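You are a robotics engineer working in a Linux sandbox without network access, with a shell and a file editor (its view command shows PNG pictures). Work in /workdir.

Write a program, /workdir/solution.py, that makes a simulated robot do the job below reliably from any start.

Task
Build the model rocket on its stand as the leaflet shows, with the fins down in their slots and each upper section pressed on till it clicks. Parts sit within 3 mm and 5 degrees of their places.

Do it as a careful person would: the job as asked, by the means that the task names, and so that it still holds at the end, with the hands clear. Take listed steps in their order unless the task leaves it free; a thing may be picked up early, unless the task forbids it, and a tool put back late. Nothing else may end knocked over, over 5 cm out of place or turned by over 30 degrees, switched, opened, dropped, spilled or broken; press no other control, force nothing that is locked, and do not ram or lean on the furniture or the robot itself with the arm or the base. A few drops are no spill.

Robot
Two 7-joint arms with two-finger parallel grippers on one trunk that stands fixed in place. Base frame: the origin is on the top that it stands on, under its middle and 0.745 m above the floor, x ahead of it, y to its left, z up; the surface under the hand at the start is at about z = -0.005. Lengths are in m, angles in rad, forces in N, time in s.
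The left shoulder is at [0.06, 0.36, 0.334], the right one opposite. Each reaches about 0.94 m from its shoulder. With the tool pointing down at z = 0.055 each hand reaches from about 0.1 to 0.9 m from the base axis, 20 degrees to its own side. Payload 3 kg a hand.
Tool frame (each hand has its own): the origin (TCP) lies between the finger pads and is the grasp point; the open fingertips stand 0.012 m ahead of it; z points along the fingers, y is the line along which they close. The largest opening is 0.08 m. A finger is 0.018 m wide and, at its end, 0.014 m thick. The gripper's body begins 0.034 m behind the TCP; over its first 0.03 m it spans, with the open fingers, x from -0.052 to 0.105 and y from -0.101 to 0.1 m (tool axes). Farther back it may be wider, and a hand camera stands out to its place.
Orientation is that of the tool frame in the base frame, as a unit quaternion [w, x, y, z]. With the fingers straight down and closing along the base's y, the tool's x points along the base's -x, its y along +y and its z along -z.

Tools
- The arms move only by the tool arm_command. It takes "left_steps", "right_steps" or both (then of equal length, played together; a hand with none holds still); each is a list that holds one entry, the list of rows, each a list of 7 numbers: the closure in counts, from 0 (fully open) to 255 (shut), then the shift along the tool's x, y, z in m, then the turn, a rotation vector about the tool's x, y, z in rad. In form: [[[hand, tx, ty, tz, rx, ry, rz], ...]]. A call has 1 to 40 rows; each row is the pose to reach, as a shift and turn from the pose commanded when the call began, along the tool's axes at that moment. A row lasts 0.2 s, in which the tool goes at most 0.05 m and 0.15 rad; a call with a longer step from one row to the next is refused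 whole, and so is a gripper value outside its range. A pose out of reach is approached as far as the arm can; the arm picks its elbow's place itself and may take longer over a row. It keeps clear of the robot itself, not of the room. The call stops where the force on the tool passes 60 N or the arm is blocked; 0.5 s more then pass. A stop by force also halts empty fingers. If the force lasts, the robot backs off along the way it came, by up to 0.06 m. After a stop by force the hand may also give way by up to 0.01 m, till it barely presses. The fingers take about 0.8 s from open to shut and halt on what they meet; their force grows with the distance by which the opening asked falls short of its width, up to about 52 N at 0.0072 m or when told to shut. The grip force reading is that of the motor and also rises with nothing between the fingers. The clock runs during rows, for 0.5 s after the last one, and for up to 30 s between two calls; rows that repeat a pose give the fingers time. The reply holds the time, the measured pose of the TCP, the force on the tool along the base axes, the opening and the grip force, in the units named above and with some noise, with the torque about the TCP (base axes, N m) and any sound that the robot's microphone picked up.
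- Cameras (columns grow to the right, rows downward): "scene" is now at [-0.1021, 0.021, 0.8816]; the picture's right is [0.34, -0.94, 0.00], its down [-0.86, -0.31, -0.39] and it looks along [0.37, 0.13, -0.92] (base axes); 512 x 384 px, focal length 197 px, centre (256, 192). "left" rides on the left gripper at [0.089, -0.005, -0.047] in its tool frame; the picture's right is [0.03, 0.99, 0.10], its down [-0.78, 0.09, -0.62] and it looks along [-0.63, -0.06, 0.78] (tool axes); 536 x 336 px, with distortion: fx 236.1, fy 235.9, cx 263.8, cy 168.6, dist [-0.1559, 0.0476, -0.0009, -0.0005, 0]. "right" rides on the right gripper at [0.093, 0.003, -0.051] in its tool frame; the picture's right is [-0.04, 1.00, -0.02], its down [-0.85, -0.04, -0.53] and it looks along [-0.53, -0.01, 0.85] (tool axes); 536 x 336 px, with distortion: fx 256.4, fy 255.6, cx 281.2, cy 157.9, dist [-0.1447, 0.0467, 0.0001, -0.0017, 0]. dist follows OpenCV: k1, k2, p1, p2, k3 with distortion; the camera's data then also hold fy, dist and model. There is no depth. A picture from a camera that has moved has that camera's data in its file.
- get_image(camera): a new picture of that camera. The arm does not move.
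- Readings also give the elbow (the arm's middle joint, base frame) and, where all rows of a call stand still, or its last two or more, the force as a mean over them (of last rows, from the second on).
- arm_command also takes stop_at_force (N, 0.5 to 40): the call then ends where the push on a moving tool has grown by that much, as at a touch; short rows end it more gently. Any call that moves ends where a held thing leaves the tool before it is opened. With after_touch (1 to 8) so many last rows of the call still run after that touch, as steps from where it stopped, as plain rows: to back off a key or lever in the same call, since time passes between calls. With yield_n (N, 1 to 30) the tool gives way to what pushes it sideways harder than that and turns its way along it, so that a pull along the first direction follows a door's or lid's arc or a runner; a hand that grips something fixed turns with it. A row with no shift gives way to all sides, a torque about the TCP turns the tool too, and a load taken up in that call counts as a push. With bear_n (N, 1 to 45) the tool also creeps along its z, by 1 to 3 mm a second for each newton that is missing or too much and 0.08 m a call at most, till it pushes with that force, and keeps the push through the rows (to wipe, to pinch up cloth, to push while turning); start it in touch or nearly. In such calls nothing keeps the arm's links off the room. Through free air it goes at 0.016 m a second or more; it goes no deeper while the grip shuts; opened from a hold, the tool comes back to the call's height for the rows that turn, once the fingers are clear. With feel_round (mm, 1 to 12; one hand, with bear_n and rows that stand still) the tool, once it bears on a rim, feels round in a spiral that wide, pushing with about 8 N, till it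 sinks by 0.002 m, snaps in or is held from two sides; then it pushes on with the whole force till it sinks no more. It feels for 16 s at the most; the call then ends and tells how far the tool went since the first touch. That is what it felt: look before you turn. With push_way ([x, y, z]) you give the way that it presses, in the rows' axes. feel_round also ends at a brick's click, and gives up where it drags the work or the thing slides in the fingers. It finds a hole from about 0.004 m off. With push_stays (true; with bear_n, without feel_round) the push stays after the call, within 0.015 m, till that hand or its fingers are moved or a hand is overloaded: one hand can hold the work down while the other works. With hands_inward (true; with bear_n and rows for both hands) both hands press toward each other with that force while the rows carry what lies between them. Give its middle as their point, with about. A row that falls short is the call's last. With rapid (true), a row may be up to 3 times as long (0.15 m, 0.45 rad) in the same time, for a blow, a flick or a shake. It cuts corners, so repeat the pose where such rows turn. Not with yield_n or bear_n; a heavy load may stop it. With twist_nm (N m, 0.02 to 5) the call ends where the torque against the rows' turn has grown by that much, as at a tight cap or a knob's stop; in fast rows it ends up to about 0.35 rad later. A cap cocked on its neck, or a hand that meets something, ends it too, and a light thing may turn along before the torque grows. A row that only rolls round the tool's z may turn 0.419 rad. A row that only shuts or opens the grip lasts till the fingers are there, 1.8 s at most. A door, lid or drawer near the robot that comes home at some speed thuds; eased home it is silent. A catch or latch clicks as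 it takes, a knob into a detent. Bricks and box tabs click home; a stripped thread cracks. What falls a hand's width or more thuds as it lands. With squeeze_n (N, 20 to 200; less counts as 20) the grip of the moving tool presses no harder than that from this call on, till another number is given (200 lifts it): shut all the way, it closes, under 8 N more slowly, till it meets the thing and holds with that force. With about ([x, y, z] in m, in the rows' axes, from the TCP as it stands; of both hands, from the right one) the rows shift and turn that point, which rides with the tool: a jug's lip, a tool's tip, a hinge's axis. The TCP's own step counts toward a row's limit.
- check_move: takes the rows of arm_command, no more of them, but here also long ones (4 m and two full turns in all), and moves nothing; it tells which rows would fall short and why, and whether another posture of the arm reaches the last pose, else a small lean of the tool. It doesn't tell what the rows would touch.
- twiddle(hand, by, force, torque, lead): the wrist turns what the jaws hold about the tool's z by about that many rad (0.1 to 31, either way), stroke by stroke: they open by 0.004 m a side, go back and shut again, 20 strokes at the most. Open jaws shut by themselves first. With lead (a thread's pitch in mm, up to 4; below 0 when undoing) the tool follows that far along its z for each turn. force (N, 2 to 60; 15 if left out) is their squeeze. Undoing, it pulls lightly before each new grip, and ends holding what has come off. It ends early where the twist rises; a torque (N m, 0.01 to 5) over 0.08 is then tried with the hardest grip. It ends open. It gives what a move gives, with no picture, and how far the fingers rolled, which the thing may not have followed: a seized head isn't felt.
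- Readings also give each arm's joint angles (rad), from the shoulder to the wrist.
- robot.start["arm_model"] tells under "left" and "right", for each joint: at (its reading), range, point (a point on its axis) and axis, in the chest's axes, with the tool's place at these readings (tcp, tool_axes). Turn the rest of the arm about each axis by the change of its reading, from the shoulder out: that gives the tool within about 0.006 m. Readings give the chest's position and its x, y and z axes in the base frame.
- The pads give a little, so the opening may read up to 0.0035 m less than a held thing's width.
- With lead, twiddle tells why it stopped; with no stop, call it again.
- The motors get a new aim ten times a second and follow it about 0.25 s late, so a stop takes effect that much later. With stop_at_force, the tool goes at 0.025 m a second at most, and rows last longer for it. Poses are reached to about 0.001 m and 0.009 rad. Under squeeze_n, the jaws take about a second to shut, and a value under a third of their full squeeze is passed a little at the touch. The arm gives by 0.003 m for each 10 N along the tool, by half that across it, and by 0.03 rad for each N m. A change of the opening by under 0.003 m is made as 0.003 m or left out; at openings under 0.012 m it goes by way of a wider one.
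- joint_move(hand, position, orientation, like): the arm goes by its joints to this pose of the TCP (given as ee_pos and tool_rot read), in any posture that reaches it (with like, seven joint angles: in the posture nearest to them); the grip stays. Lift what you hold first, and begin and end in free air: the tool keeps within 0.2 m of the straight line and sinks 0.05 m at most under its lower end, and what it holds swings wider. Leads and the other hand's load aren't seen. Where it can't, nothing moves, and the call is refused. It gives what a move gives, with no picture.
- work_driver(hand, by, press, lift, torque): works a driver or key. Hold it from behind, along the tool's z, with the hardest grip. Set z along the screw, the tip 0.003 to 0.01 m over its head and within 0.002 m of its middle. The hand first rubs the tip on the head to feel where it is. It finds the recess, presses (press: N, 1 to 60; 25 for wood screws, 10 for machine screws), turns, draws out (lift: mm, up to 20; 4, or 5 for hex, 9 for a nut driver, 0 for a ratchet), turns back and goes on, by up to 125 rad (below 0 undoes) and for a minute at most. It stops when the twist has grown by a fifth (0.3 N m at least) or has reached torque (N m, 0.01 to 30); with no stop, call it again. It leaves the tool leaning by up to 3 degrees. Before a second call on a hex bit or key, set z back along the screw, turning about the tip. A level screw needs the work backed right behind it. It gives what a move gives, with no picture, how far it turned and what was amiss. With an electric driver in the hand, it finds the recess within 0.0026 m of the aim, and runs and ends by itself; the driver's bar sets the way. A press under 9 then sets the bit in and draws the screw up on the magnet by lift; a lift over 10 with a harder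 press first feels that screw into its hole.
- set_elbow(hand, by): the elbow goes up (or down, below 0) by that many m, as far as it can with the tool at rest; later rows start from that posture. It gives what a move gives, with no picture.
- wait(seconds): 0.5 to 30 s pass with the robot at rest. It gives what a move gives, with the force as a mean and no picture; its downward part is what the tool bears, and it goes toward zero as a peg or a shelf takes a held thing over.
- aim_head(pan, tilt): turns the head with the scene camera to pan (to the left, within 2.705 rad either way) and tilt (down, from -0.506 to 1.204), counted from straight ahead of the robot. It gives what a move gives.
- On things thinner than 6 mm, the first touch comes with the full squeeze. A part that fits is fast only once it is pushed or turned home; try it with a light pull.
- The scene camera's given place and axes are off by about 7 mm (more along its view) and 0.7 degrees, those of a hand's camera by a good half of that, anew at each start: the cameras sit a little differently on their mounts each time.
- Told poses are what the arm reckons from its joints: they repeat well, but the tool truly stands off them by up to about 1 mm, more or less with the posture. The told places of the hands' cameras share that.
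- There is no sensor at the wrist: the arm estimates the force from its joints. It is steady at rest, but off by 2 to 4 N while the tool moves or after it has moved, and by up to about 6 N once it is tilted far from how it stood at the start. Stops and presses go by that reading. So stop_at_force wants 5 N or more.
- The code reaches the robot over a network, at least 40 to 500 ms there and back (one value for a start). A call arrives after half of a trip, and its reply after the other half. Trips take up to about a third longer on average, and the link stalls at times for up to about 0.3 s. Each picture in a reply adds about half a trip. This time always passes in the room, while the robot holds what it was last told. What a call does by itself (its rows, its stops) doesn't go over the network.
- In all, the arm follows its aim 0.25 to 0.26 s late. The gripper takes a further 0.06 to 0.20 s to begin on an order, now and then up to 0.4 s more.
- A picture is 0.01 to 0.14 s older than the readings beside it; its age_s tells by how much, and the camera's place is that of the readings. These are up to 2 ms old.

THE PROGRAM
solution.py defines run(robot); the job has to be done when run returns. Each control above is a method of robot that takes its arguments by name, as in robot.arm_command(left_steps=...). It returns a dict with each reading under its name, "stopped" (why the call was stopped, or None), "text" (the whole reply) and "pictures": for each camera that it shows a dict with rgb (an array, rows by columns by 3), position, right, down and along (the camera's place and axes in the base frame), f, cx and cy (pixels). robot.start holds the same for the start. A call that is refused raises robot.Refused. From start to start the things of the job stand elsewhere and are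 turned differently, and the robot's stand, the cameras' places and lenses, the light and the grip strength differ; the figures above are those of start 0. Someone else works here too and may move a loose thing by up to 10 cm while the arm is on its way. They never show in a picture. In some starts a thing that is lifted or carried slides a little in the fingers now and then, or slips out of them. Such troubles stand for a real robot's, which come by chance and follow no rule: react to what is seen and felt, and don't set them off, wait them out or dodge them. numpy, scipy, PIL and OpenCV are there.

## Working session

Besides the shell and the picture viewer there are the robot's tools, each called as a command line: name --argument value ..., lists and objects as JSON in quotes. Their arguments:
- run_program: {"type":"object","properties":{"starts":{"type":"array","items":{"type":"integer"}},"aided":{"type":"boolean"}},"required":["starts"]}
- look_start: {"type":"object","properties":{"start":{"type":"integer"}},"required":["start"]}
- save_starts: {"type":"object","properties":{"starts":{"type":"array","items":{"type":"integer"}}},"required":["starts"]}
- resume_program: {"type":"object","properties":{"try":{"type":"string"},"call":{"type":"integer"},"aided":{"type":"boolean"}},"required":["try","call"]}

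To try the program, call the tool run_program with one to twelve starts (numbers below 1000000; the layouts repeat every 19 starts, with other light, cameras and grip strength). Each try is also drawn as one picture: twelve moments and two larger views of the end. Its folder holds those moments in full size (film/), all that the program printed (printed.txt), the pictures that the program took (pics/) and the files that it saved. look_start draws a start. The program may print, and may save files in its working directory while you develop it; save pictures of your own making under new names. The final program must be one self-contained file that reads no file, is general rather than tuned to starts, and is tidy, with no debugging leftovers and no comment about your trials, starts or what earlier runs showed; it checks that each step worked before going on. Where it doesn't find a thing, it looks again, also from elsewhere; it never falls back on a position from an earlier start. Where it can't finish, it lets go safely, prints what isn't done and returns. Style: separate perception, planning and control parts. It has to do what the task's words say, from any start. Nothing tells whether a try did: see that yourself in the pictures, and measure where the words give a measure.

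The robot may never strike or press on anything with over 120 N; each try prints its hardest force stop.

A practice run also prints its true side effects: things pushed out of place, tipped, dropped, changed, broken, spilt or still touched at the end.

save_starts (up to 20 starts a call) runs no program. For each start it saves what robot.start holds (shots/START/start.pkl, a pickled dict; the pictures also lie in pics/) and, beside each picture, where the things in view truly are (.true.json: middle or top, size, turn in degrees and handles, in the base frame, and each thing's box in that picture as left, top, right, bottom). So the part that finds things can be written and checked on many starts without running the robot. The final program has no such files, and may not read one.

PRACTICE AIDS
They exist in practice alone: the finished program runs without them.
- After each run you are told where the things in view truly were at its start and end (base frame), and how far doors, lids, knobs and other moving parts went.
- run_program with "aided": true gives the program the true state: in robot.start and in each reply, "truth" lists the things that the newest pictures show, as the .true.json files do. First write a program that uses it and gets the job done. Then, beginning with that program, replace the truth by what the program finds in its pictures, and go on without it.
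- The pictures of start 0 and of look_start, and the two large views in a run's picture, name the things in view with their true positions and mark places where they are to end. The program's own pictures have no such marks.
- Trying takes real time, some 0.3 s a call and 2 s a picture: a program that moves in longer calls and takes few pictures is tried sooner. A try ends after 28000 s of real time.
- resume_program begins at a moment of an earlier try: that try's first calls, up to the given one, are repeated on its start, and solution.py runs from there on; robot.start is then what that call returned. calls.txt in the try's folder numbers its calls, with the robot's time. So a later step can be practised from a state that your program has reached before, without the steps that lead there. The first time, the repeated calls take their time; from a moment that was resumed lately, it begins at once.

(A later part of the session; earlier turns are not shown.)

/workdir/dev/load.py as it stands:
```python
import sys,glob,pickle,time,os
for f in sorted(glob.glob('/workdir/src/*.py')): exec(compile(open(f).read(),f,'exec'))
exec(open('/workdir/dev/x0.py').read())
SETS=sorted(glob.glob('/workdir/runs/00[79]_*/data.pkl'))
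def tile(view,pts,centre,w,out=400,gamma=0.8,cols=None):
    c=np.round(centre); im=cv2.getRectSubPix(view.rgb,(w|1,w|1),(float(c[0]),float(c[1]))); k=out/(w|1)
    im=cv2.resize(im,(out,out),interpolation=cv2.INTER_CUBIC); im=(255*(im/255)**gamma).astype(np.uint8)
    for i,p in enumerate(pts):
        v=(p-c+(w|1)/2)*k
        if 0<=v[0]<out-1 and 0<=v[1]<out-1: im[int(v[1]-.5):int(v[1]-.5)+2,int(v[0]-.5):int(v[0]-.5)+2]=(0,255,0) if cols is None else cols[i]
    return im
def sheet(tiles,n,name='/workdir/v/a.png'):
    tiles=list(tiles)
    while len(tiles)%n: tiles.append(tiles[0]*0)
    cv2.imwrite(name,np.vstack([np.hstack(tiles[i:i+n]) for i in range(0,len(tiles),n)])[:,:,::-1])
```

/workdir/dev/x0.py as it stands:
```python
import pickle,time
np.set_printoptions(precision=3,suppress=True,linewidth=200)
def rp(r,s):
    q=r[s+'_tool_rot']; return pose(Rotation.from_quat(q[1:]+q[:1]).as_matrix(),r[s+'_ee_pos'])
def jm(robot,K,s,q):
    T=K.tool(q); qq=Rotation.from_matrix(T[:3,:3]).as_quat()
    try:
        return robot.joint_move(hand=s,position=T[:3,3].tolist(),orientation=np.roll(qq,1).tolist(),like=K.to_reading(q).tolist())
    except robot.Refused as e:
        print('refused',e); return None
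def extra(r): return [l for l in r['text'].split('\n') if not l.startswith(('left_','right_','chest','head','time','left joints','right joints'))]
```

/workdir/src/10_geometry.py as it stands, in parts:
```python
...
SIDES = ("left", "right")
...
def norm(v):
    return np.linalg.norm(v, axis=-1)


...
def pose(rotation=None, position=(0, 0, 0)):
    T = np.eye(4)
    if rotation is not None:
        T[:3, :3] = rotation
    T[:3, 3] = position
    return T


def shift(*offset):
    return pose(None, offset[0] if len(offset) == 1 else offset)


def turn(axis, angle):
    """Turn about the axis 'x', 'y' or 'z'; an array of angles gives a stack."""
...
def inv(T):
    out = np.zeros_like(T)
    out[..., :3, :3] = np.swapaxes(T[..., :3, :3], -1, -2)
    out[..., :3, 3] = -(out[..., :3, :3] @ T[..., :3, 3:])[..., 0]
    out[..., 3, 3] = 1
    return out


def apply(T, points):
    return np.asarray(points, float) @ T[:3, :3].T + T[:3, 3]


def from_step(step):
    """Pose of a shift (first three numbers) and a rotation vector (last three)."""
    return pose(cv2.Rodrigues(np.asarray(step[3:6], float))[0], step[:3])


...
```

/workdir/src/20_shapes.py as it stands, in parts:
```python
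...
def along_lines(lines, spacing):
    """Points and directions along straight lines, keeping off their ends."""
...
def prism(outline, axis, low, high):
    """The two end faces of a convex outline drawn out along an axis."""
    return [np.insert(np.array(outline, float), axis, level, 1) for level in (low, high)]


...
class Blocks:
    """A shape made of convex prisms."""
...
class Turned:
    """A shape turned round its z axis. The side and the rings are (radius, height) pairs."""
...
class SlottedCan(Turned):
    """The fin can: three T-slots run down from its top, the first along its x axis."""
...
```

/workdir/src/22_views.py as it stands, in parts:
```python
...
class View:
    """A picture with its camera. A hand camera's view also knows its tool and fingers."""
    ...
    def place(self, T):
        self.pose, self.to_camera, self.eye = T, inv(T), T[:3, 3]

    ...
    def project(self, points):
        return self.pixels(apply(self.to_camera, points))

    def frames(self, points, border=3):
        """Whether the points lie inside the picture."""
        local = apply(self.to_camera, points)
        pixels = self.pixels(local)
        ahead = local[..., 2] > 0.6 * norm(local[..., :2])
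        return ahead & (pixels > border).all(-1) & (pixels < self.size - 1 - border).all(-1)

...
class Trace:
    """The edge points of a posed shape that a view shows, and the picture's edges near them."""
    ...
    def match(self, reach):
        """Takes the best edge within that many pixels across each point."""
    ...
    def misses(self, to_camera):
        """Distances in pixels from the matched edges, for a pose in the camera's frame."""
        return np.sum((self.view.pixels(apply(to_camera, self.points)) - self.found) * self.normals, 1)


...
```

```bash
cd /workdir && mkdir -p old && mv t*.py old/ && cat > dev/show.py <<'EOF'
exec(open('/workdir/dev/load.py').read())
import sys
d=pickle.load(open(sys.argv[1],'rb'))
ims=[]
for i,e in enumerate(d):
    print(i,e['tag'],e['side'])
    if e['tag'] in sys.argv[2].split(','):
        ims.append(cv2.resize(e['pic']['rgb'],(536,336)))
sheet(ims,3)
EOF
python3 dev/show.py runs/007_start6/data.pkl "rocket stand,fin can,fin holder,body tube,payload bay,nose cone"; python3 -c "
import pickle
d=pickle.load(open('/workdir/runs/007_start6/data.pkl','rb'))
for t in d[10]['truth']: print(t)
"
```

```text
0 raised left
1 raised right
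2 survey left
3 survey left
4 survey left
5 survey left
6 survey right
7 survey right
8 survey right
9 survey right
10 scene scene
11 rocket stand right
12 rocket stand right
13 rocket stand right
14 body tube right
15 payload bay right
16 payload bay right
17 fin can left
18 fin can left
19 fin can left
20 fin holder left
21 fin holder left
22 fin holder left
23 nose cone left
24 nose cone left
{'name': 'rocket stand', 'centre': [0.284, 0.05, 0.032], 'size': [0.119, 0.119, 0.071], 'yaw': -7.0, 'tilt': 0, 'foot_top_z': [-0.004, 0.067]}
{'name': 'fin can', 'centre': [0.111, -0.115, 0.025], 'size': [0.042, 0.042, 0.058], 'yaw': 28.0, 'tilt': 0, 'foot_top_z': [-0.004, 0.054]}
{'name': 'rocket fin', 'centre': [0.29, -0.117, 0.024], 'size': [0.05, 0.008, 0.04], 'yaw': 2.0, 'tilt': 0, 'foot_top_z': [0.005, 0.044]}
{'name': 'rocket fin', 'centre': [0.29, -0.167, 0.024], 'size': [0.05, 0.008, 0.04], 'yaw': 2.0, 'tilt': 0, 'foot_top_z': [0.005, 0.044]}
{'name': 'rocket fin', 'centre': [0.287, -0.217, 0.024], 'size': [0.05, 0.008, 0.04], 'yaw': 1.0, 'tilt': 0, 'foot_top_z': [0.005, 0.044]}
{'name': 'body tube', 'centre': [0.028, 0.187, 0.017], 'size': [0.042, 0.042, 0.096], 'yaw': -78.0, 'tilt': 90, 'foot_top_z': [-0.004, 0.038]}
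{'name': 'payload bay', 'centre': [0.114, 0.214, 0.015], 'size': [0.042, 0.042, 0.06], 'yaw': -100.0, 'tilt': 100, 'foot_top_z': [-0.011, 0.041]}
{'name': 'nose cone', 'centre': [0.197, -0.088, 0.01], 'size': [0.032, 0.032, 0.065], 'yaw': 162.0, 'tilt': 94, 'foot_top_z': [-0.008, 0.029]}
```

View /workdir/v/a.png

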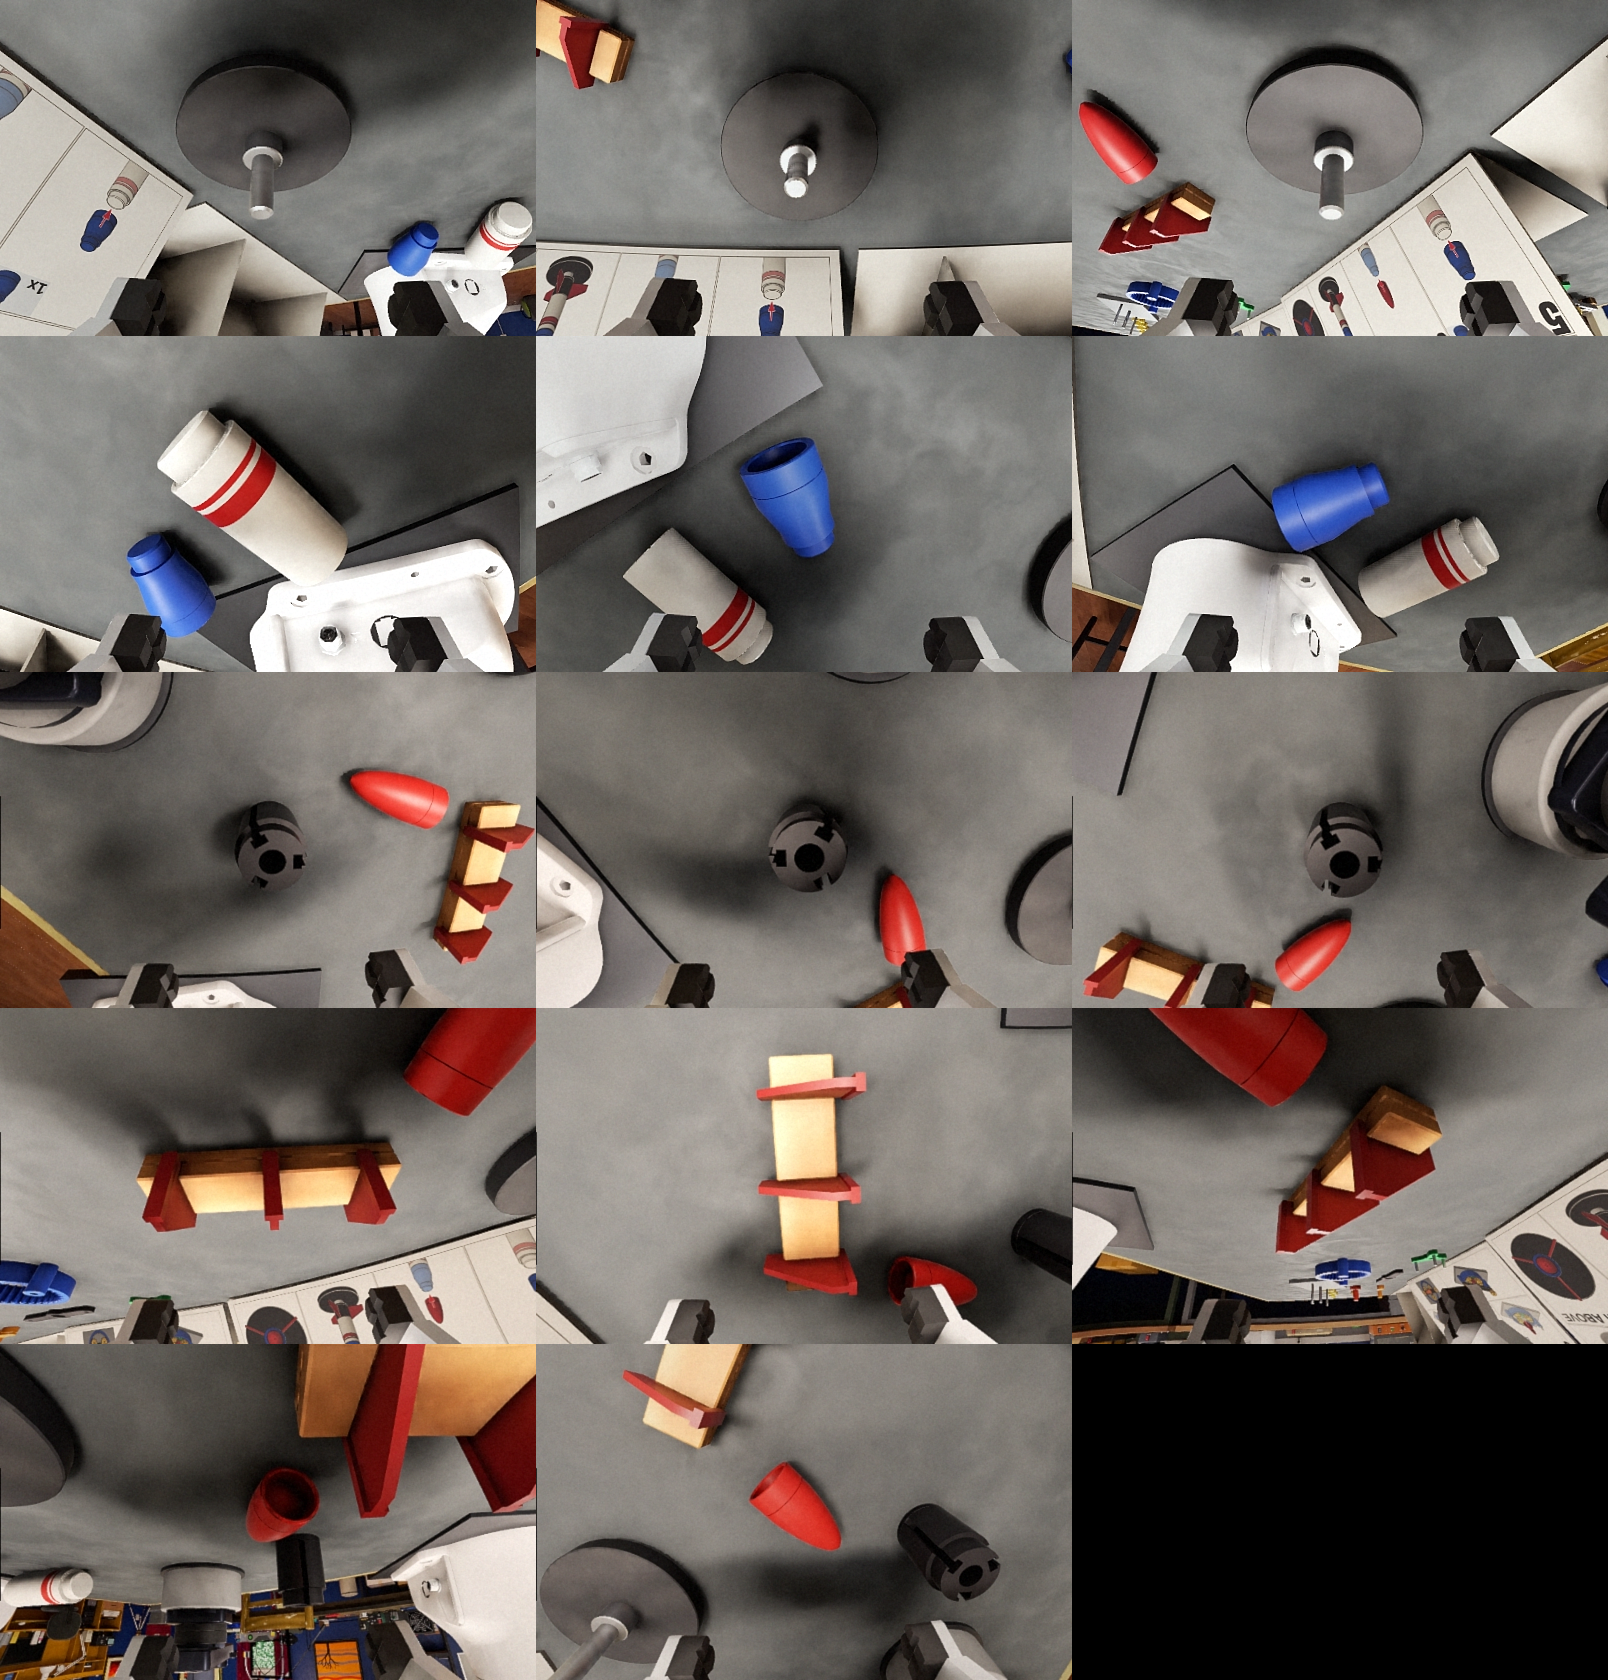

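```bash
cd /workdir && cat > dev/zoom.py <<'EOF'
exec(open('/workdir/dev/load.py').read())
name=sys.argv[1]; tag=sys.argv[2]; sel=sys.argv[3].split(','); size=float(sys.argv[4]); n=int(sys.argv[5])
T=[]
for f in SETS:
    st=f.split('start')[1].split('/')[0]
    for e in pickle.load(open(f,'rb')):
        if st+e['side'][0] not in sel or (tag!='*' and e['tag']!=tag): continue
        v=View(e['pic'])
        for t in e['truth']:
            if t['name']==name:
                c=np.array(t['centre']); d=apply(v.to_camera,c)[2]
                if v.frames(c[None],30)[0]: T.append((norm(c-v.eye),tile(v,[],v.project(c),int(size/d*v.focal[0]),400,0.6)))
T.sort(key=lambda x:x[0]); print([round(t[0],3) for t in T[:n]])
sheet([t[1] for t in T[:n]],4)
EOF
python3 dev/zoom.py "rocket fin" '*' 6r,6l,5r,0r,16l,11r,17r,17l,2r,3r 0.085 12
```

```text
[np.float64(0.08), np.float64(0.109), np.float64(0.125), np.float64(0.127), np.float64(0.128), np.float64(0.129), np.float64(0.131), np.float64(0.135), np.float64(0.136), np.float64(0.136), np.float64(0.136), np.float64(0.139)]
```

View /workdir/v/a.png

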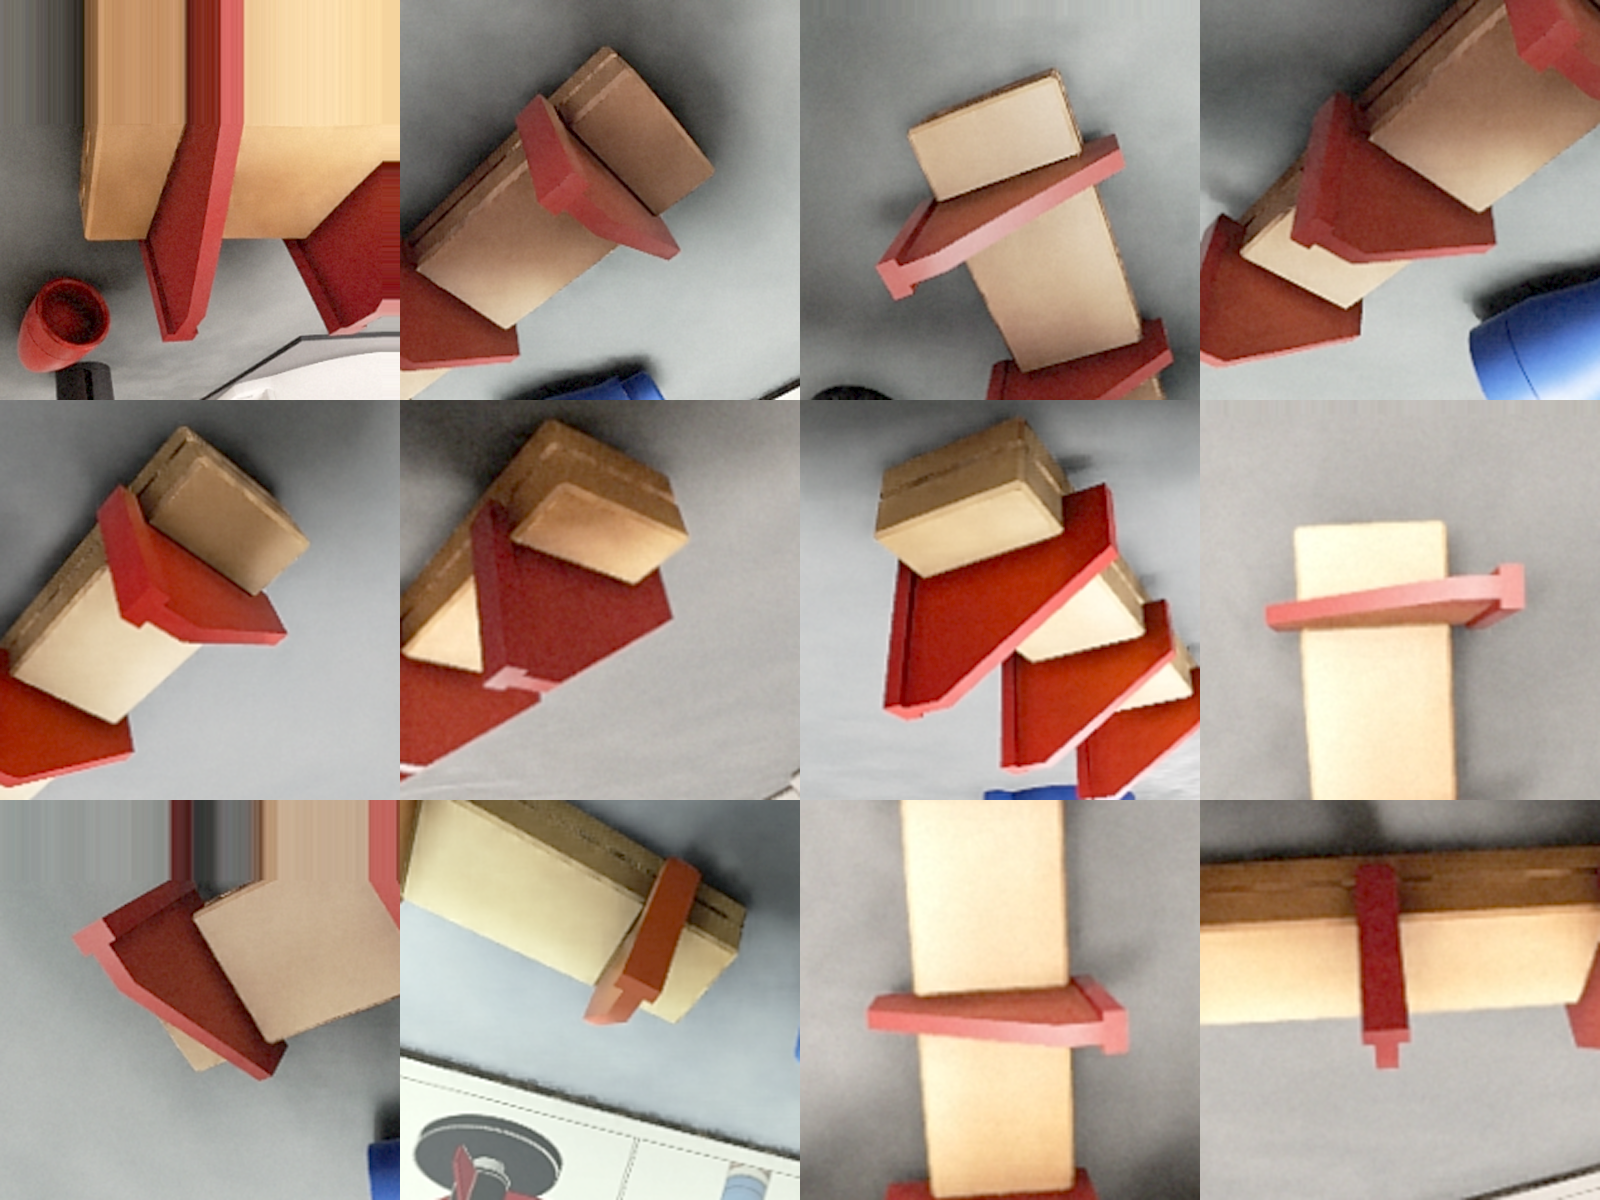

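```bash
cd /workdir && cat > dev/fz.py <<'EOF'
exec(open('/workdir/dev/load.py').read())
sel=sys.argv[1].split(',')
T=[]
for f in SETS:
    st=f.split('start')[1].split('/')[0]
    d=pickle.load(open(f,'rb'))
    for side in SIDES:
        if st+side[0] not in sel: continue
        E=[e for e in d if e['side']==side]
        e=E[0]; tool=rp(e['read'],side)
        v=View(e['pic']); 
        st_=np.stack([x['pic']['rgb'] for x in E]).astype(float)
        v.rgb=st_.mean(0).astype(np.uint8)
        for s in (-1,1):
            T.append(tile(v,[],v.project(apply(tool,[0.005,s*0.05,0]))+[0,-8],90,400,0.55))
sheet(T,4)
EOF
python3 dev/fz.py 6r,5r,0r,16l,11r,17r
```

```text
(no output)
```

View /workdir/v/a.png

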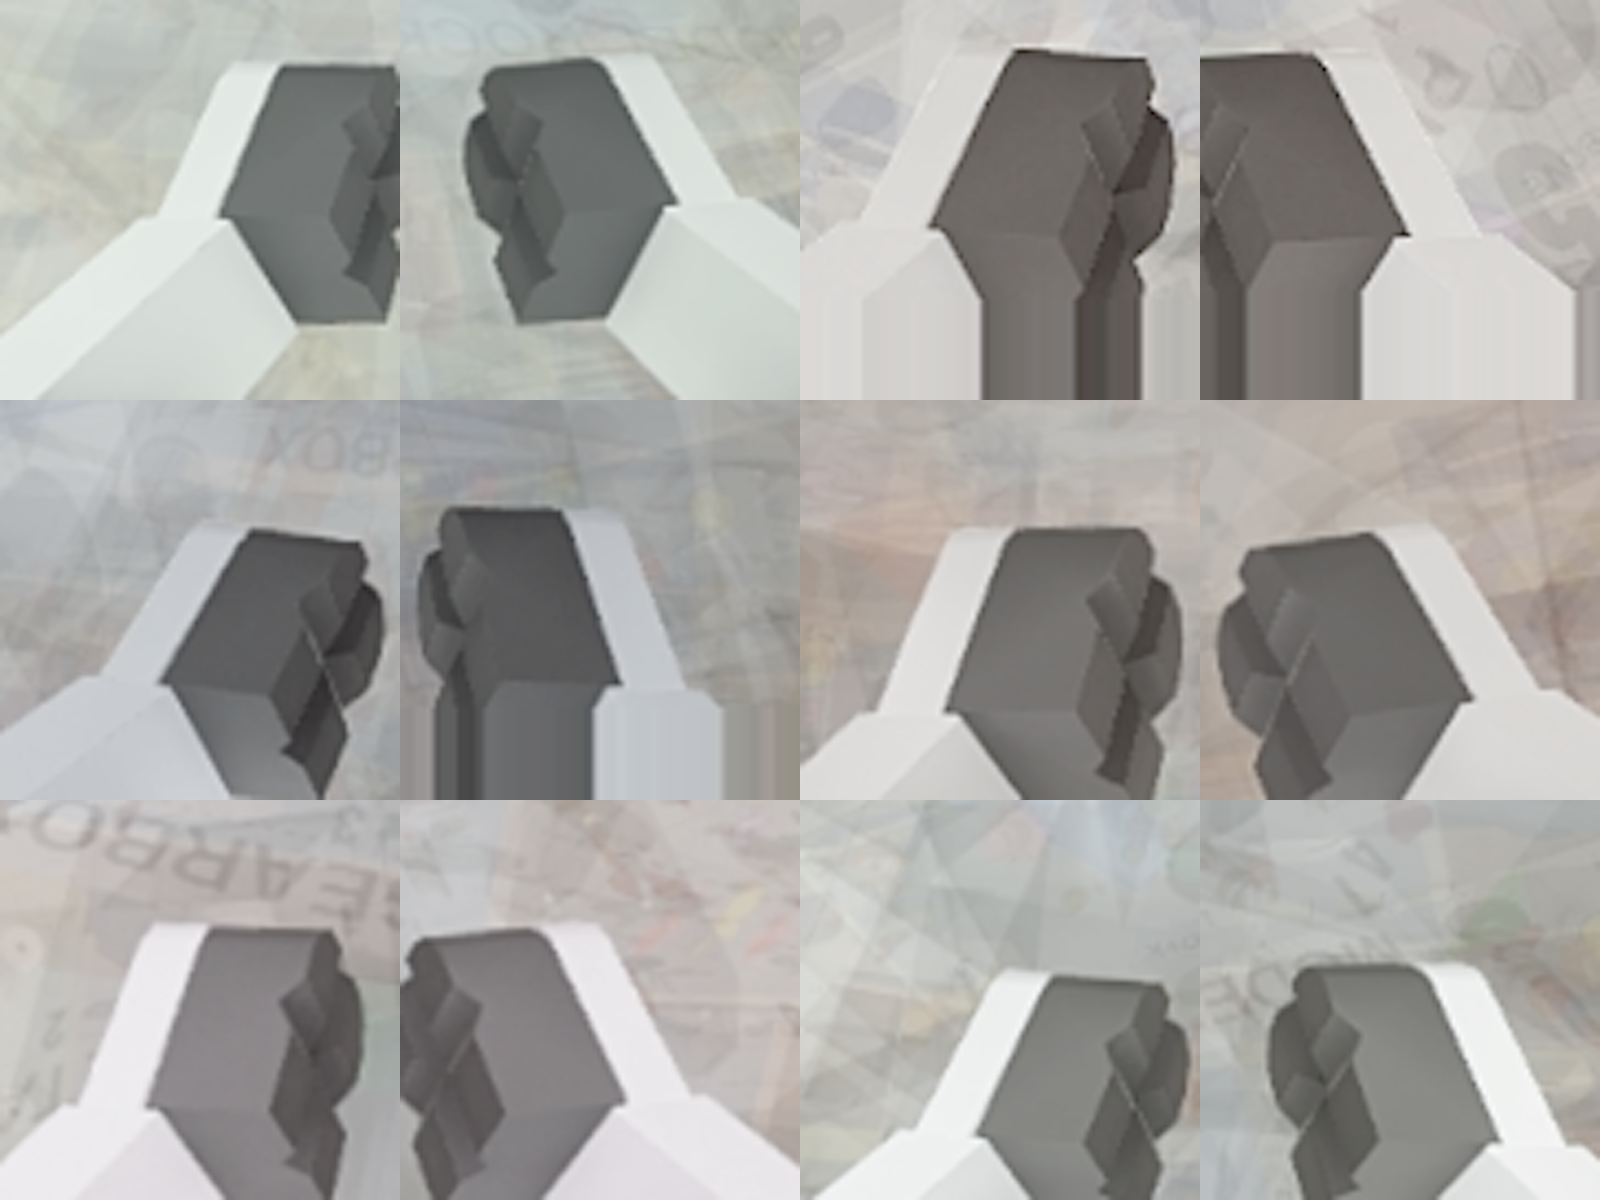

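```bash
cd /workdir && cat > dev/cal.py <<'EOF'
exec(open('/workdir/dev/load.py').read())
E=1e-3
def mm(a): return np.array(a,float)*MM
P0=dict(
 stand=dict(R=60,h=8,cr=11,ch=22,pr=6,ph=72,tr=5.5),
 can=dict(R=21,sh=47,sp=17.5,H=59,bore=6.7,back=11,lip=15.5,pocket=4.5,neck=2.5),
 fin=dict(L=50.7,H=40,tip=12,top=9,t=2,b=3.85,d=3.5),
 tube=dict(R=21,ri=18.3,sh=85,sp=16.5,H=97,b0=60,b1=70,b2=73,b3=76),
 bay=dict(R=21,z1=16,r2=16,z2=42,sh=50,sp=12.5,H=61,ri=17),
 cone=dict(R=16,z1=16,r1=15.4,r2=13.6,r3=10.5,r4=6.5,r5=3.5,H=66,ri=13.5),
 holder=dict(L=70,W=17,H=18),
 finger=dict(y1a=8.5,y1b=8.0,y2a=7.7,y2b=7.7,z3=11,z4=-6,z5=-6))
class Lines:
    def __init__(s,lines,sp): s.points,s.ways=along_lines(lines,sp)
    def edges(s,eye): return s.points,s.ways,np.ones(len(s.points),bool)
    def hides(s,p,e,g): return np.zeros(len(p),bool)
def make(k,p):
    g=type('o',(),p)
    if k=='stand':
        return Turned(mm([(g.R,0),(g.R,g.h),(g.cr,g.h+E),(g.cr,g.ch),(g.pr,g.ch+E),(g.pr,g.ph-.45),(g.tr,g.ph)]),mm([(g.R,0),(g.R,g.h),(g.cr,g.h),(g.cr,g.ch),(g.pr,g.ch),(g.tr,g.ph)]))
    if k=='can': return SlottedCan(*mm([g.R,g.sh,g.sp,g.H,g.bore,g.back,g.lip,g.pocket,g.neck,4]))
    if k=='fin':
        pr=[box(*mm([(0,g.d),(-g.b,g.b),(0,g.H)])),prism(mm([(1,0),(g.L,0),(g.L,g.tip),(g.top,g.H),(1,g.H)]),1,-g.t*MM,g.t*MM)]
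        L=[((0,-g.b,z),(0,g.b,z)) for z in (0,g.H)]+[((g.L,-g.t,z),(g.L,g.t,z)) for z in (0,g.tip)]
        for s in (1,-1):
            b,t=s*g.b,s*g.t
            o=[(g.d,t,0),(g.L,t,0),(g.L,t,g.tip),(g.top,t,g.H),(g.d,t,g.H),(g.d,b,g.H),(0,b,g.H),(0,b,0),(g.d,b,0),(g.d,b,g.H)]
            L+=list(zip(o,o[1:]))
        return Blocks(pr,1.2*MM,mm(L))
    if k=='tube':
        side=[(g.R,0),(g.R,g.sh),(g.sp,g.sh+E),(g.sp,g.H)]
        return Turned(mm(side),mm(side+[(g.ri,0)]+[(g.R,z) for z in (g.b0,g.b1,g.b2,g.b3)]),mm((g.ri,60)))
    if k=='bay':
        side=[(g.R,0),(g.R,g.z1),(g.r2,g.z2),(g.r2,g.sh),(g.sp,g.sh+E),(g.sp,g.H)]
        return Turned(mm(side),mm([side[0]]+side[3:]+[(g.ri,0)]),mm((g.ri,14)))
    if k=='cone':
        side=[(g.R,0),(g.R,g.z1),(g.r1,27),(g.r2,38),(g.r3,48),(g.r4,57),(g.r5,62.5),(0.5,g.H)]
        return Turned(mm(side),mm([side[0],(g.ri,0)]),mm((g.ri,14)))
    if k=='holder': return Blocks([box(*mm([(-g.L,g.L),(-g.W,g.W),(0,g.H)]))],3*MM)
    if k=='finger':
        L=[((9,g.y1a,-5.5),(9,g.y1b,7)),((8,g.y2a,-6),(-8,g.y2b,-6)),((7,1,g.z3),(7,7,g.z3)),((-9,1,g.z4),(-9,7,g.z4))]
        L=np.array(L,float)+[0,39.95,0]
        return Lines(mm(np.vstack([L,L*[1,-1,1]])),0.6*MM)
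KIND={'rocket stand':'stand','fin can':'can','rocket fin':'fin','body tube':'tube','payload bay':'bay','nose cone':'cone','fin holder':'holder'}
def truth_pose(t,s):
    k=KIND[t['name']]; T=shift(t['centre'])@turn('z',np.radians(t['yaw']))@turn('y',np.radians(t['tilt']) if t['tilt']>45 else 0)
    H=dict(stand=72,can=59,fin=40,tube=97,bay=61,cone=66,holder=18)[k]*MM*s
    return T@shift(-0.02535*s*(k=='fin'),0,-H/2)
class V:  # variable registry
    def __init__(s): s.x=[];s.sig=[]
    def add(s,sig):
        i=len(s.sig); s.sig+=list(sig); return np.arange(i,len(s.sig))
def scaled(T,s): return T@np.diag([s,s,s,1])
if __name__=='__main__':
    R=V(); PI={k:R.add([0.001 if (k,n) in(('can','R'),('holder','L')) else 2 for n in p]) for k,p in P0.items()}
    blocks=[]; starts=[]
    for f in SETS:
        st=int(f.split('start')[1].split('/')[0]); d=pickle.load(open(f,'rb'))
        objs=[]; cam={s:R.add([.003]*3+[.007]*3) for s in SIDES}; si=R.add([0.01]); hi=R.add([0.02]); zi=R.add([0.001])
        allt=[t for e in d for t in e['truth']]; s0=[t for t in allt if t['name']=='rocket stand'][0]; z0=s0['foot_top_z'][0]; s0=s0['size'][0]/0.12
        S=dict(st=st,cam=cam,si=si,zi=zi,z0=z0,s0=s0,objs=objs); starts.append(S)
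        for e in d:
            if e['side']=='scene': continue
            tool=rp(e['read'],e['side']); v=View(e['pic'],e['side'],tool,0.08); v.M=inv(tool)@v.told; v.ci=cam[e['side']]; v.vi=R.add([.0004]*3+[.0006]*3); v.st=st; v.tag=e['tag']
            here=[]
            for t in e['truth']:
                if t['name'] not in KIND: continue
                k=KIND[t['name']]
                o=[o for o in objs if o['k']==k and norm(np.subtract(o['t']['centre'],t['centre']))<0.003]
                if not o:
                    s=s0 if k!='holder' else t['size'][0]/0.14
                    T=truth_pose(t,s); up=k in('stand','can','holder')
                    if up: T[2,3]=z0
                    o=[dict(k=k,t=t,T=T,s=s,si=hi if k=='holder' else si,zi=zi,i=R.add([.0007,.0007,1e-6 if up else .0007]+([1e-6,1e-6,.02] if up else [.02,.02,.02])))]; objs+=o
                here+=o
            for o in here:
                if norm(o['T'][:3,3]-v.eye)<0.7: blocks.append(dict(v=v,o=o,others=[x for x in here if x is not o]))
            if e['tag']=='survey': blocks.append(dict(v=v,o=None))
    sig=np.array(R.sig); x=np.zeros(len(sig))
    if os.path.exists('/tmp/cal.npy') and len(np.load('/tmp/cal.npy'))==len(x) and len(sys.argv)>2: x=np.load('/tmp/cal.npy')
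    def params(k,x): return {n:v+x[i] for (n,v),i in zip(P0[k].items(),PI[k])}
    def camT(v,x): return v.tool@from_step(x[v.vi])@v.M@from_step(x[v.ci])
    def objT(o,x): return scaled(shift(0,0,x[o['zi']][0])@o['T']@from_step(x[o['i']]),o['s']+x[o['si']][0])
    def rel(b,x): return inv(b['v'].M@from_step(x[b['v'].ci])) if b['o'] is None else inv(camT(b['v'],x))@objT(b['o'],x)
    for it,(reach,geo) in enumerate(eval(sys.argv[1])):
        t0=time.time()
        SH={k:make(k,params(k,x)) for k in P0}; DS={}
        for k in P0:
            DS[k]=[]
            for i in PI[k]:
                y=x.copy(); y[i]+=1e-5; DS[k].append(make(k,params(k,y)))
        sg=sig.copy()
        if not geo:
            for k in P0:
                if k!='finger': sg[PI[k]]=1e-3
        H=np.diag(1/sg**2); g=x/sg**2; stat={}
        for b in blocks:
            v,o=b['v'],b['o']; v.place(camT(v,x)); k=o['k'] if o else 'finger'
            A=rel(b,x); sc=v.screens
            if not o: v.screens=[]
            tr=Trace(v,SH[k],v.pose@A,[(SH[q['k']],objT(q,x)) for q in b['others']] if o else ()); v.screens=sc; b['tr']=tr
            if len(tr.points)<10: continue
            dist=norm(A[:3,3]); tr.match(max(2,reach*min(1,.2/dist)))
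            r=tr.misses(A); idx=np.r_[v.ci,v.vi,o['i'],o['si'],o['zi']] if o else v.ci
            J=[]
            for i in idx:
                y=x.copy(); y[i]+=1e-7; J.append((tr.misses(rel(b,y))-r)/1e-7)
            eye=np.linalg.inv(A)[:3,3]; pts=tr.points
            for sh in DS[k]:
                tr.points=sh.edges(eye)[0][tr.index]; J.append((tr.misses(A)-r)/1e-5)
            tr.points=pts; idx=np.r_[idx,PI[k]]; J=np.stack(J,1)
            w=tr.weights/(1+(r/max(0.7,reach*min(1,.2/dist)*0.45))**2)**2*min(1,.15/dist)
            H[np.ix_(idx,idx)]+=J.T@(J*w[:,None]); g[idx]+=J.T@(w*r)
            b['err']=np.median(abs(r[tr.weights>.5])) if (tr.weights>.5).any() else 9
            if dist<.25: stat.setdefault(k,[]).append(b['err'])
        x-=np.linalg.solve(H,g)
        print(it,reach,{k:round(float(np.median(s)),2) for k,s in stat.items()},round(time.time()-t0))
    np.save('/tmp/cal.npy',x); C=np.sqrt(np.diag(np.linalg.inv(H)))
    for k in P0: print(k,', '.join(f'{n}={v:.2f}' for n,v in params(k,x).items()),' sd',C[PI[k]].round(2))
    for S in starts: print(S['st'],'s %.4f %.4f z %.4f'%(S['s0'],S['s0']+x[S['si']][0],x[S['zi']][0]),*[x[S['cam'][s]]*1000 for s in SIDES])
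    for k in P0:
        B=[b for b in blocks if (b['o']['k'] if b['o'] else 'finger')==k and len(b['tr'].points)>40 and (str(b['v'].st)+b['v'].side[0]) in '6r,6l,5r,0r,16l,11r,17r,17l,2r,3r'.split(',')]
        B.sort(key=lambda b:norm(rel(b,x)[:3,3])); T=[]
        for b in (B[:12] if k!='finger' else B[::3][:12]):
            p=b['tr'].pixels
            if k=='finger': p=p[p[:,0]<268]
            T.append(tile(b['v'],p,(p.min(0)+p.max(0))/2,int(np.ptp(p,axis=0).max()+16),400,.6))
        sheet(T,4,f'/workdir/v/cal_{k}.png')
    out={S['st']:dict(cam={s:x[S['cam'][s]] for s in SIDES},s=S['s0']+x[S['si']][0],z=S['z0']+x[S['zi']][0],objs=[(o['k'],objT(o,x)) for o in S['objs']]) for S in starts}
    pickle.dump(out,open('/workdir/dev/cal.pkl','wb'))
    print('view nuisance rms',np.sqrt(np.mean([x[b['v'].vi]**2 for b in blocks],0))*1000)
    print('bad',[(b['v'].st,b['v'].side[0],b['o']['k'] if b['o'] else 'f',round(float(b['err']),2)) for b in blocks if b.get('err',0)>0.7 and norm(rel(b,x)[:3,3])<.2])
EOF
time python3 dev/cal.py "[(9,0),(9,0),(7,0),(5,0),(5,1),(4,1),(4,1),(3,1),(3,1),(2,1),(2,1)]"
```

```text
0 9 {'finger': 4.12, 'stand': 3.05, 'fin': 2.9, 'bay': 2.48, 'cone': 3.04, 'can': 3.22, 'tube': 2.63, 'holder': 3.54} 10
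1 9 {'finger': 1.6, 'stand': 2.72, 'fin': 2.08, 'bay': 1.62, 'cone': 2.05, 'can': 2.68, 'tube': 2.09, 'holder': 2.45} 11
2 7 {'finger': 0.73, 'stand': 2.03, 'fin': 1.44, 'bay': 1.19, 'cone': 1.17, 'can': 1.76, 'tube': 1.34, 'holder': 1.45} 10
3 5 {'finger': 0.53, 'stand': 1.53, 'fin': 1.06, 'bay': 0.96, 'cone': 0.97, 'can': 1.22, 'tube': 0.94, 'holder': 1.04} 10
4 5 {'finger': 0.47, 'stand': 1.51, 'fin': 0.98, 'bay': 0.88, 'cone': 0.77, 'can': 1.09, 'tube': 0.77, 'holder': 0.93} 10
5 4 {'finger': 0.42, 'stand': 1.25, 'fin': 0.82, 'bay': 0.65, 'cone': 0.55, 'can': 0.83, 'tube': 0.63, 'holder': 0.62} 9
6 4 {'finger': 0.44, 'stand': 1.16, 'fin': 0.75, 'bay': 0.53, 'cone': 0.43, 'can': 0.7, 'tube': 0.57, 'holder': 0.56} 10
7 3 {'finger': 0.41, 'stand': 0.94, 'fin': 0.59, 'bay': 0.43, 'cone': 0.41, 'can': 0.61, 'tube': 0.51, 'holder': 0.51} 10
8 3 {'finger': 0.4, 'stand': 0.86, 'fin': 0.54, 'bay': 0.42, 'cone': 0.39, 'can': 0.52, 'tube': 0.5, 'holder': 0.48} 9
9 2 {'finger': 0.37, 'stand': 0.66, 'fin': 0.41, 'bay': 0.37, 'cone': 0.33, 'can': 0.37, 'tube': 0.41, 'holder': 0.41} 9
10 2 {'finger': 0.35, 'stand': 0.64, 'fin': 0.39, 'bay': 0.34, 'cone': 0.3, 'can': 0.34, 'tube': 0.4, 'holder': 0.37} 9
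stand R=60.63, h=10.46, cr=11.55, ch=23.33, pr=6.83, ph=71.89, tr=5.60  sd [0.04 0.08 0.03 0.11 0.02 0.09 0.04]
can R=21.00, sh=46.88, sp=18.01, H=59.01, bore=7.19, back=11.12, lip=15.76, pocket=4.35, neck=3.31  sd [0.   0.05 0.01 0.05 0.02 0.04 0.08 0.06 0.06]
fin L=50.79, H=38.78, tip=13.45, top=11.51, t=2.10, b=3.92, d=4.16  sd [0.05 0.07 0.08 0.06 0.01 0.01 0.02]
tube R=21.24, ri=19.84, sh=84.97, sp=16.61, H=96.92, b0=58.83, b1=70.46, b2=73.04, b3=74.83  sd [0.02 0.06 0.06 0.03 0.07 0.05 0.06 0.06 0.06]
bay R=20.96, z1=22.41, r2=16.06, z2=42.40, sh=50.10, sp=12.86, H=60.63, ri=17.20  sd [0.02 0.18 0.02 0.2  0.04 0.03 0.05 0.04]
cone R=15.92, z1=19.92, r1=15.44, r2=13.79, r3=11.59, r4=8.62, r5=5.53, H=66.88, ri=14.84  sd [0.02 0.87 0.04 0.04 0.05 0.06 0.08 0.13 0.05]
holder L=70.00, W=17.04, H=16.49  sd [0.   0.02 0.05]
finger y1a=9.20, y1b=9.15, y2a=7.73, y2b=7.74, z3=11.10, z4=-5.25, z5=-6.00  sd [0.03 0.03 0.09 0.09 0.08 0.08 2.  ]
0 s 0.9583 0.9527 z 0.0008 [-1.618 -2.537 -0.077  0.346 -8.269  5.344] [-2.984  1.056 -0.535 -7.022 -1.647 -3.061]
1 s 1.0500 1.0309 z 0.0014 [-0.659 -1.729 -1.958 -4.99  -1.98  -3.211] [ 2.264 -1.575  0.784  6.573 -4.88  -2.39 ]
6 s 0.9917 0.9816 z 0.0020 [ 1.384 -0.627  2.377  3.453  4.629 -2.016] [ 1.67   1.151  0.141 -1.202 -1.644 -0.255]
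10 s 0.9833 0.9768 z 0.0001 [ 1.763 -1.494  1.499  3.365 -3.781 -3.797] [-0.655 -1.74  -5.644 -1.921 -5.093 -2.709]
11 s 0.9750 0.9772 z 0.0000 [ -0.039  -1.437   1.652 -11.938  -3.923  -5.104] [ 1.207 -0.579 -0.213  0.751 -3.849  6.068]
13 s 1.0250 1.0152 z 0.0007 [ 2.679 -0.342 -1.063  5.618 -6.395  1.472] [ 0.974 -0.401 -4.39   1.572  1.736 -2.562]
14 s 1.0583 1.0490 z 0.0007 [  1.513  -0.276  -2.07   -9.389  -3.13  -10.562] [ 0.57   1.449 -1.77   2.547  4.167  8.623]
16 s 1.0000 0.9977 z 0.0019 [-0.491  0.306  2.851  0.375 -0.832 -2.132] [-2.201  0.508  2.702 -0.211  5.152 -3.788]
17 s 0.9667 0.9647 z -0.0001 [-2.647 -1.764  3.5    0.819 -1.806 -2.698] [ 1.13  -1.731  1.312  0.958  2.609 -1.081]
2 s 0.9583 0.9502 z -0.0003 [-2.322  1.004 -5.407  5.158 -1.568  3.041] [-0.699  1.249 -2.315  0.454  5.342  4.882]
3 s 1.0500 1.0420 z -0.0001 [ 1.145 -2.333 -2.381  4.976 -0.346 -2.015] [  1.073  -1.632   0.255  -5.237  -8.105 -10.642]
5 s 0.9833 0.9762 z 0.0016 [-1.828 -0.984 -2.459  6.124  2.344 -2.745] [-3.057 -1.95   2.018 -1.314  3.621 -0.565]
8 s 0.9917 0.9850 z 0.0007 [ 0.825 -2.811  0.46   3.448  3.727 -5.424] [ 2.352 -2.163  2.61  -2.143  1.56  -2.082]
view nuisance rms [0.489 0.487 0.48  0.25  0.216 0.29 ]
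bad [(0, 'r', 'f', 0.89), (0, 'r', 'can', 1.09), (0, 'r', 'can', 1.01), (0, 'r', 'tube', 1.05), (0, 'r', 'bay', 0.93), (0, 'r', 'cone', 1.16), (0, 'r', 'bay', 0.8), (0, 'r', 'bay', 0.95), (0, 'r', 'cone', 1.2), (0, 'r', 'stand', 0.92), (0, 'l', 'fin', 0.82), (0, 'l', 'fin', 1.0), (0, 'l', 'fin', 0.95), (0, 'l', 'fin', 0.72), (1, 'l', 'f', 1.15), (1, 'l', 'stand', 0.75), (1, 'l', 'fin', 1.1), (1, 'l', 'bay', 0.71), (6, 'l', 'f', 0.94), (6, 'r', 'f', 1.0), (6, 'l', 'can', 1.08), (6, 'l', 'fin', 1.34), (6, 'l', 'fin', 0.94), (6, 'l', 'cone', 1.99), (6, 'l', 'holder', 1.26), (6, 'l', 'stand', 1.23), (6, 'l', 'cone', 0.73), (6, 'l', 'fin', 1.43), (6, 'l', 'cone', 1.48), (6, 'l', 'holder', 1.01), (10, 'r', 'holder', 1.42), (10, 'r', 'can', 1.28), (10, 'r', 'tube', 0.81), (10, 'l', 'stand', 0.82), (10, 'l', 'fin', 0.79), (10, 'l', 'fin', 1.85), (10, 'l', 'holder', 1.69), (11, 'l', 'f', 0.92), (11, 'l', 'f', 0.8), (11, 'r', 'cone', 0.98), (11, 'l', 'stand', 0.91), (11, 'l', 'stand', 0.87), (11, 'l', 'fin', 0.81), (11, 'l', 'holder', 1.41), (11, 'l', 'fin', 0.95), (11, 'l', 'fin', 0.72), (13, 'r', 'f', 1.42), (13, 'l', 'stand', 0.72), (13, 'l', 'fin', 2.0), (14, 'l', 'f', 1.32), (14, 'r', 'f', 0.79), (14, 'r', 'tube', 0.93), (16, 'l', 'f', 0.77), (16, 'l', 'fin', 0.97), (16, 'l', 'tube', 1.33), (17, 'l', 'f', 0.93), (17, 'l', 'stand', 0.89), (17, 'l', 'fin', 1.48), (17, 'l', 'fin', 0.8), (17, 'l', 'fin', 0.72), (17, 'l', 'can', 0.91), (17, 'l', 'fin', 0.75), (17, 'l', 'fin', 0.81), (17, 'l', 'fin', 1.29), (17, 'l', 'fin', 1.04), (17, 'l', 'bay', 0.74), (17, 'l', 'holder', 0.77), (17, 'l', 'fin', 1.48), (2, 'l', 'fin', 1.12), (2, 'l', 'fin', 0.87), (2, 'l', 'fin', 1.45), (2, 'l', 'fin', 0.83), (3, 'r', 'f', 0.87), (3, 'r', 'can', 0.88), (3, 'r', 'tube', 0.86), (3, 'r', 'can', 0.81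), (3, 'r', 'can', 0.9), (3, 'l', 'can', 1.14), (3, 'l', 'can', 1.39), (3, 'l', 'fin', 0.91), (3, 'l', 'fin', 0.79), (3, 'l', 'fin', 0.78), (5, 'r', 'f', 1.05), (5, 'r', 'f', 0.91), (5, 'l', 'tube', 0.87), (5, 'l', 'stand', 0.76), (5, 'l', 'fin', 0.99), (5, 'l', 'bay', 0.9), (5, 'l', 'holder', 1.28), (5, 'l', 'fin', 1.1), (5, 'l', 'bay', 0.8), (5, 'l', 'cone', 1.79), (5, 'l', 'holder', 0.82), (8, 'r', 'f', 0.82), (8, 'r', 'can', 1.09), (8, 'r', 'cone', 0.74), (8, 'l', 'stand', 0.96), (8, 'l', 'fin', 0.73), (8, 'l', 'holder', 1.86)]
real	1m49.574s
user	1m47.971s
sys	0m2.318s
```

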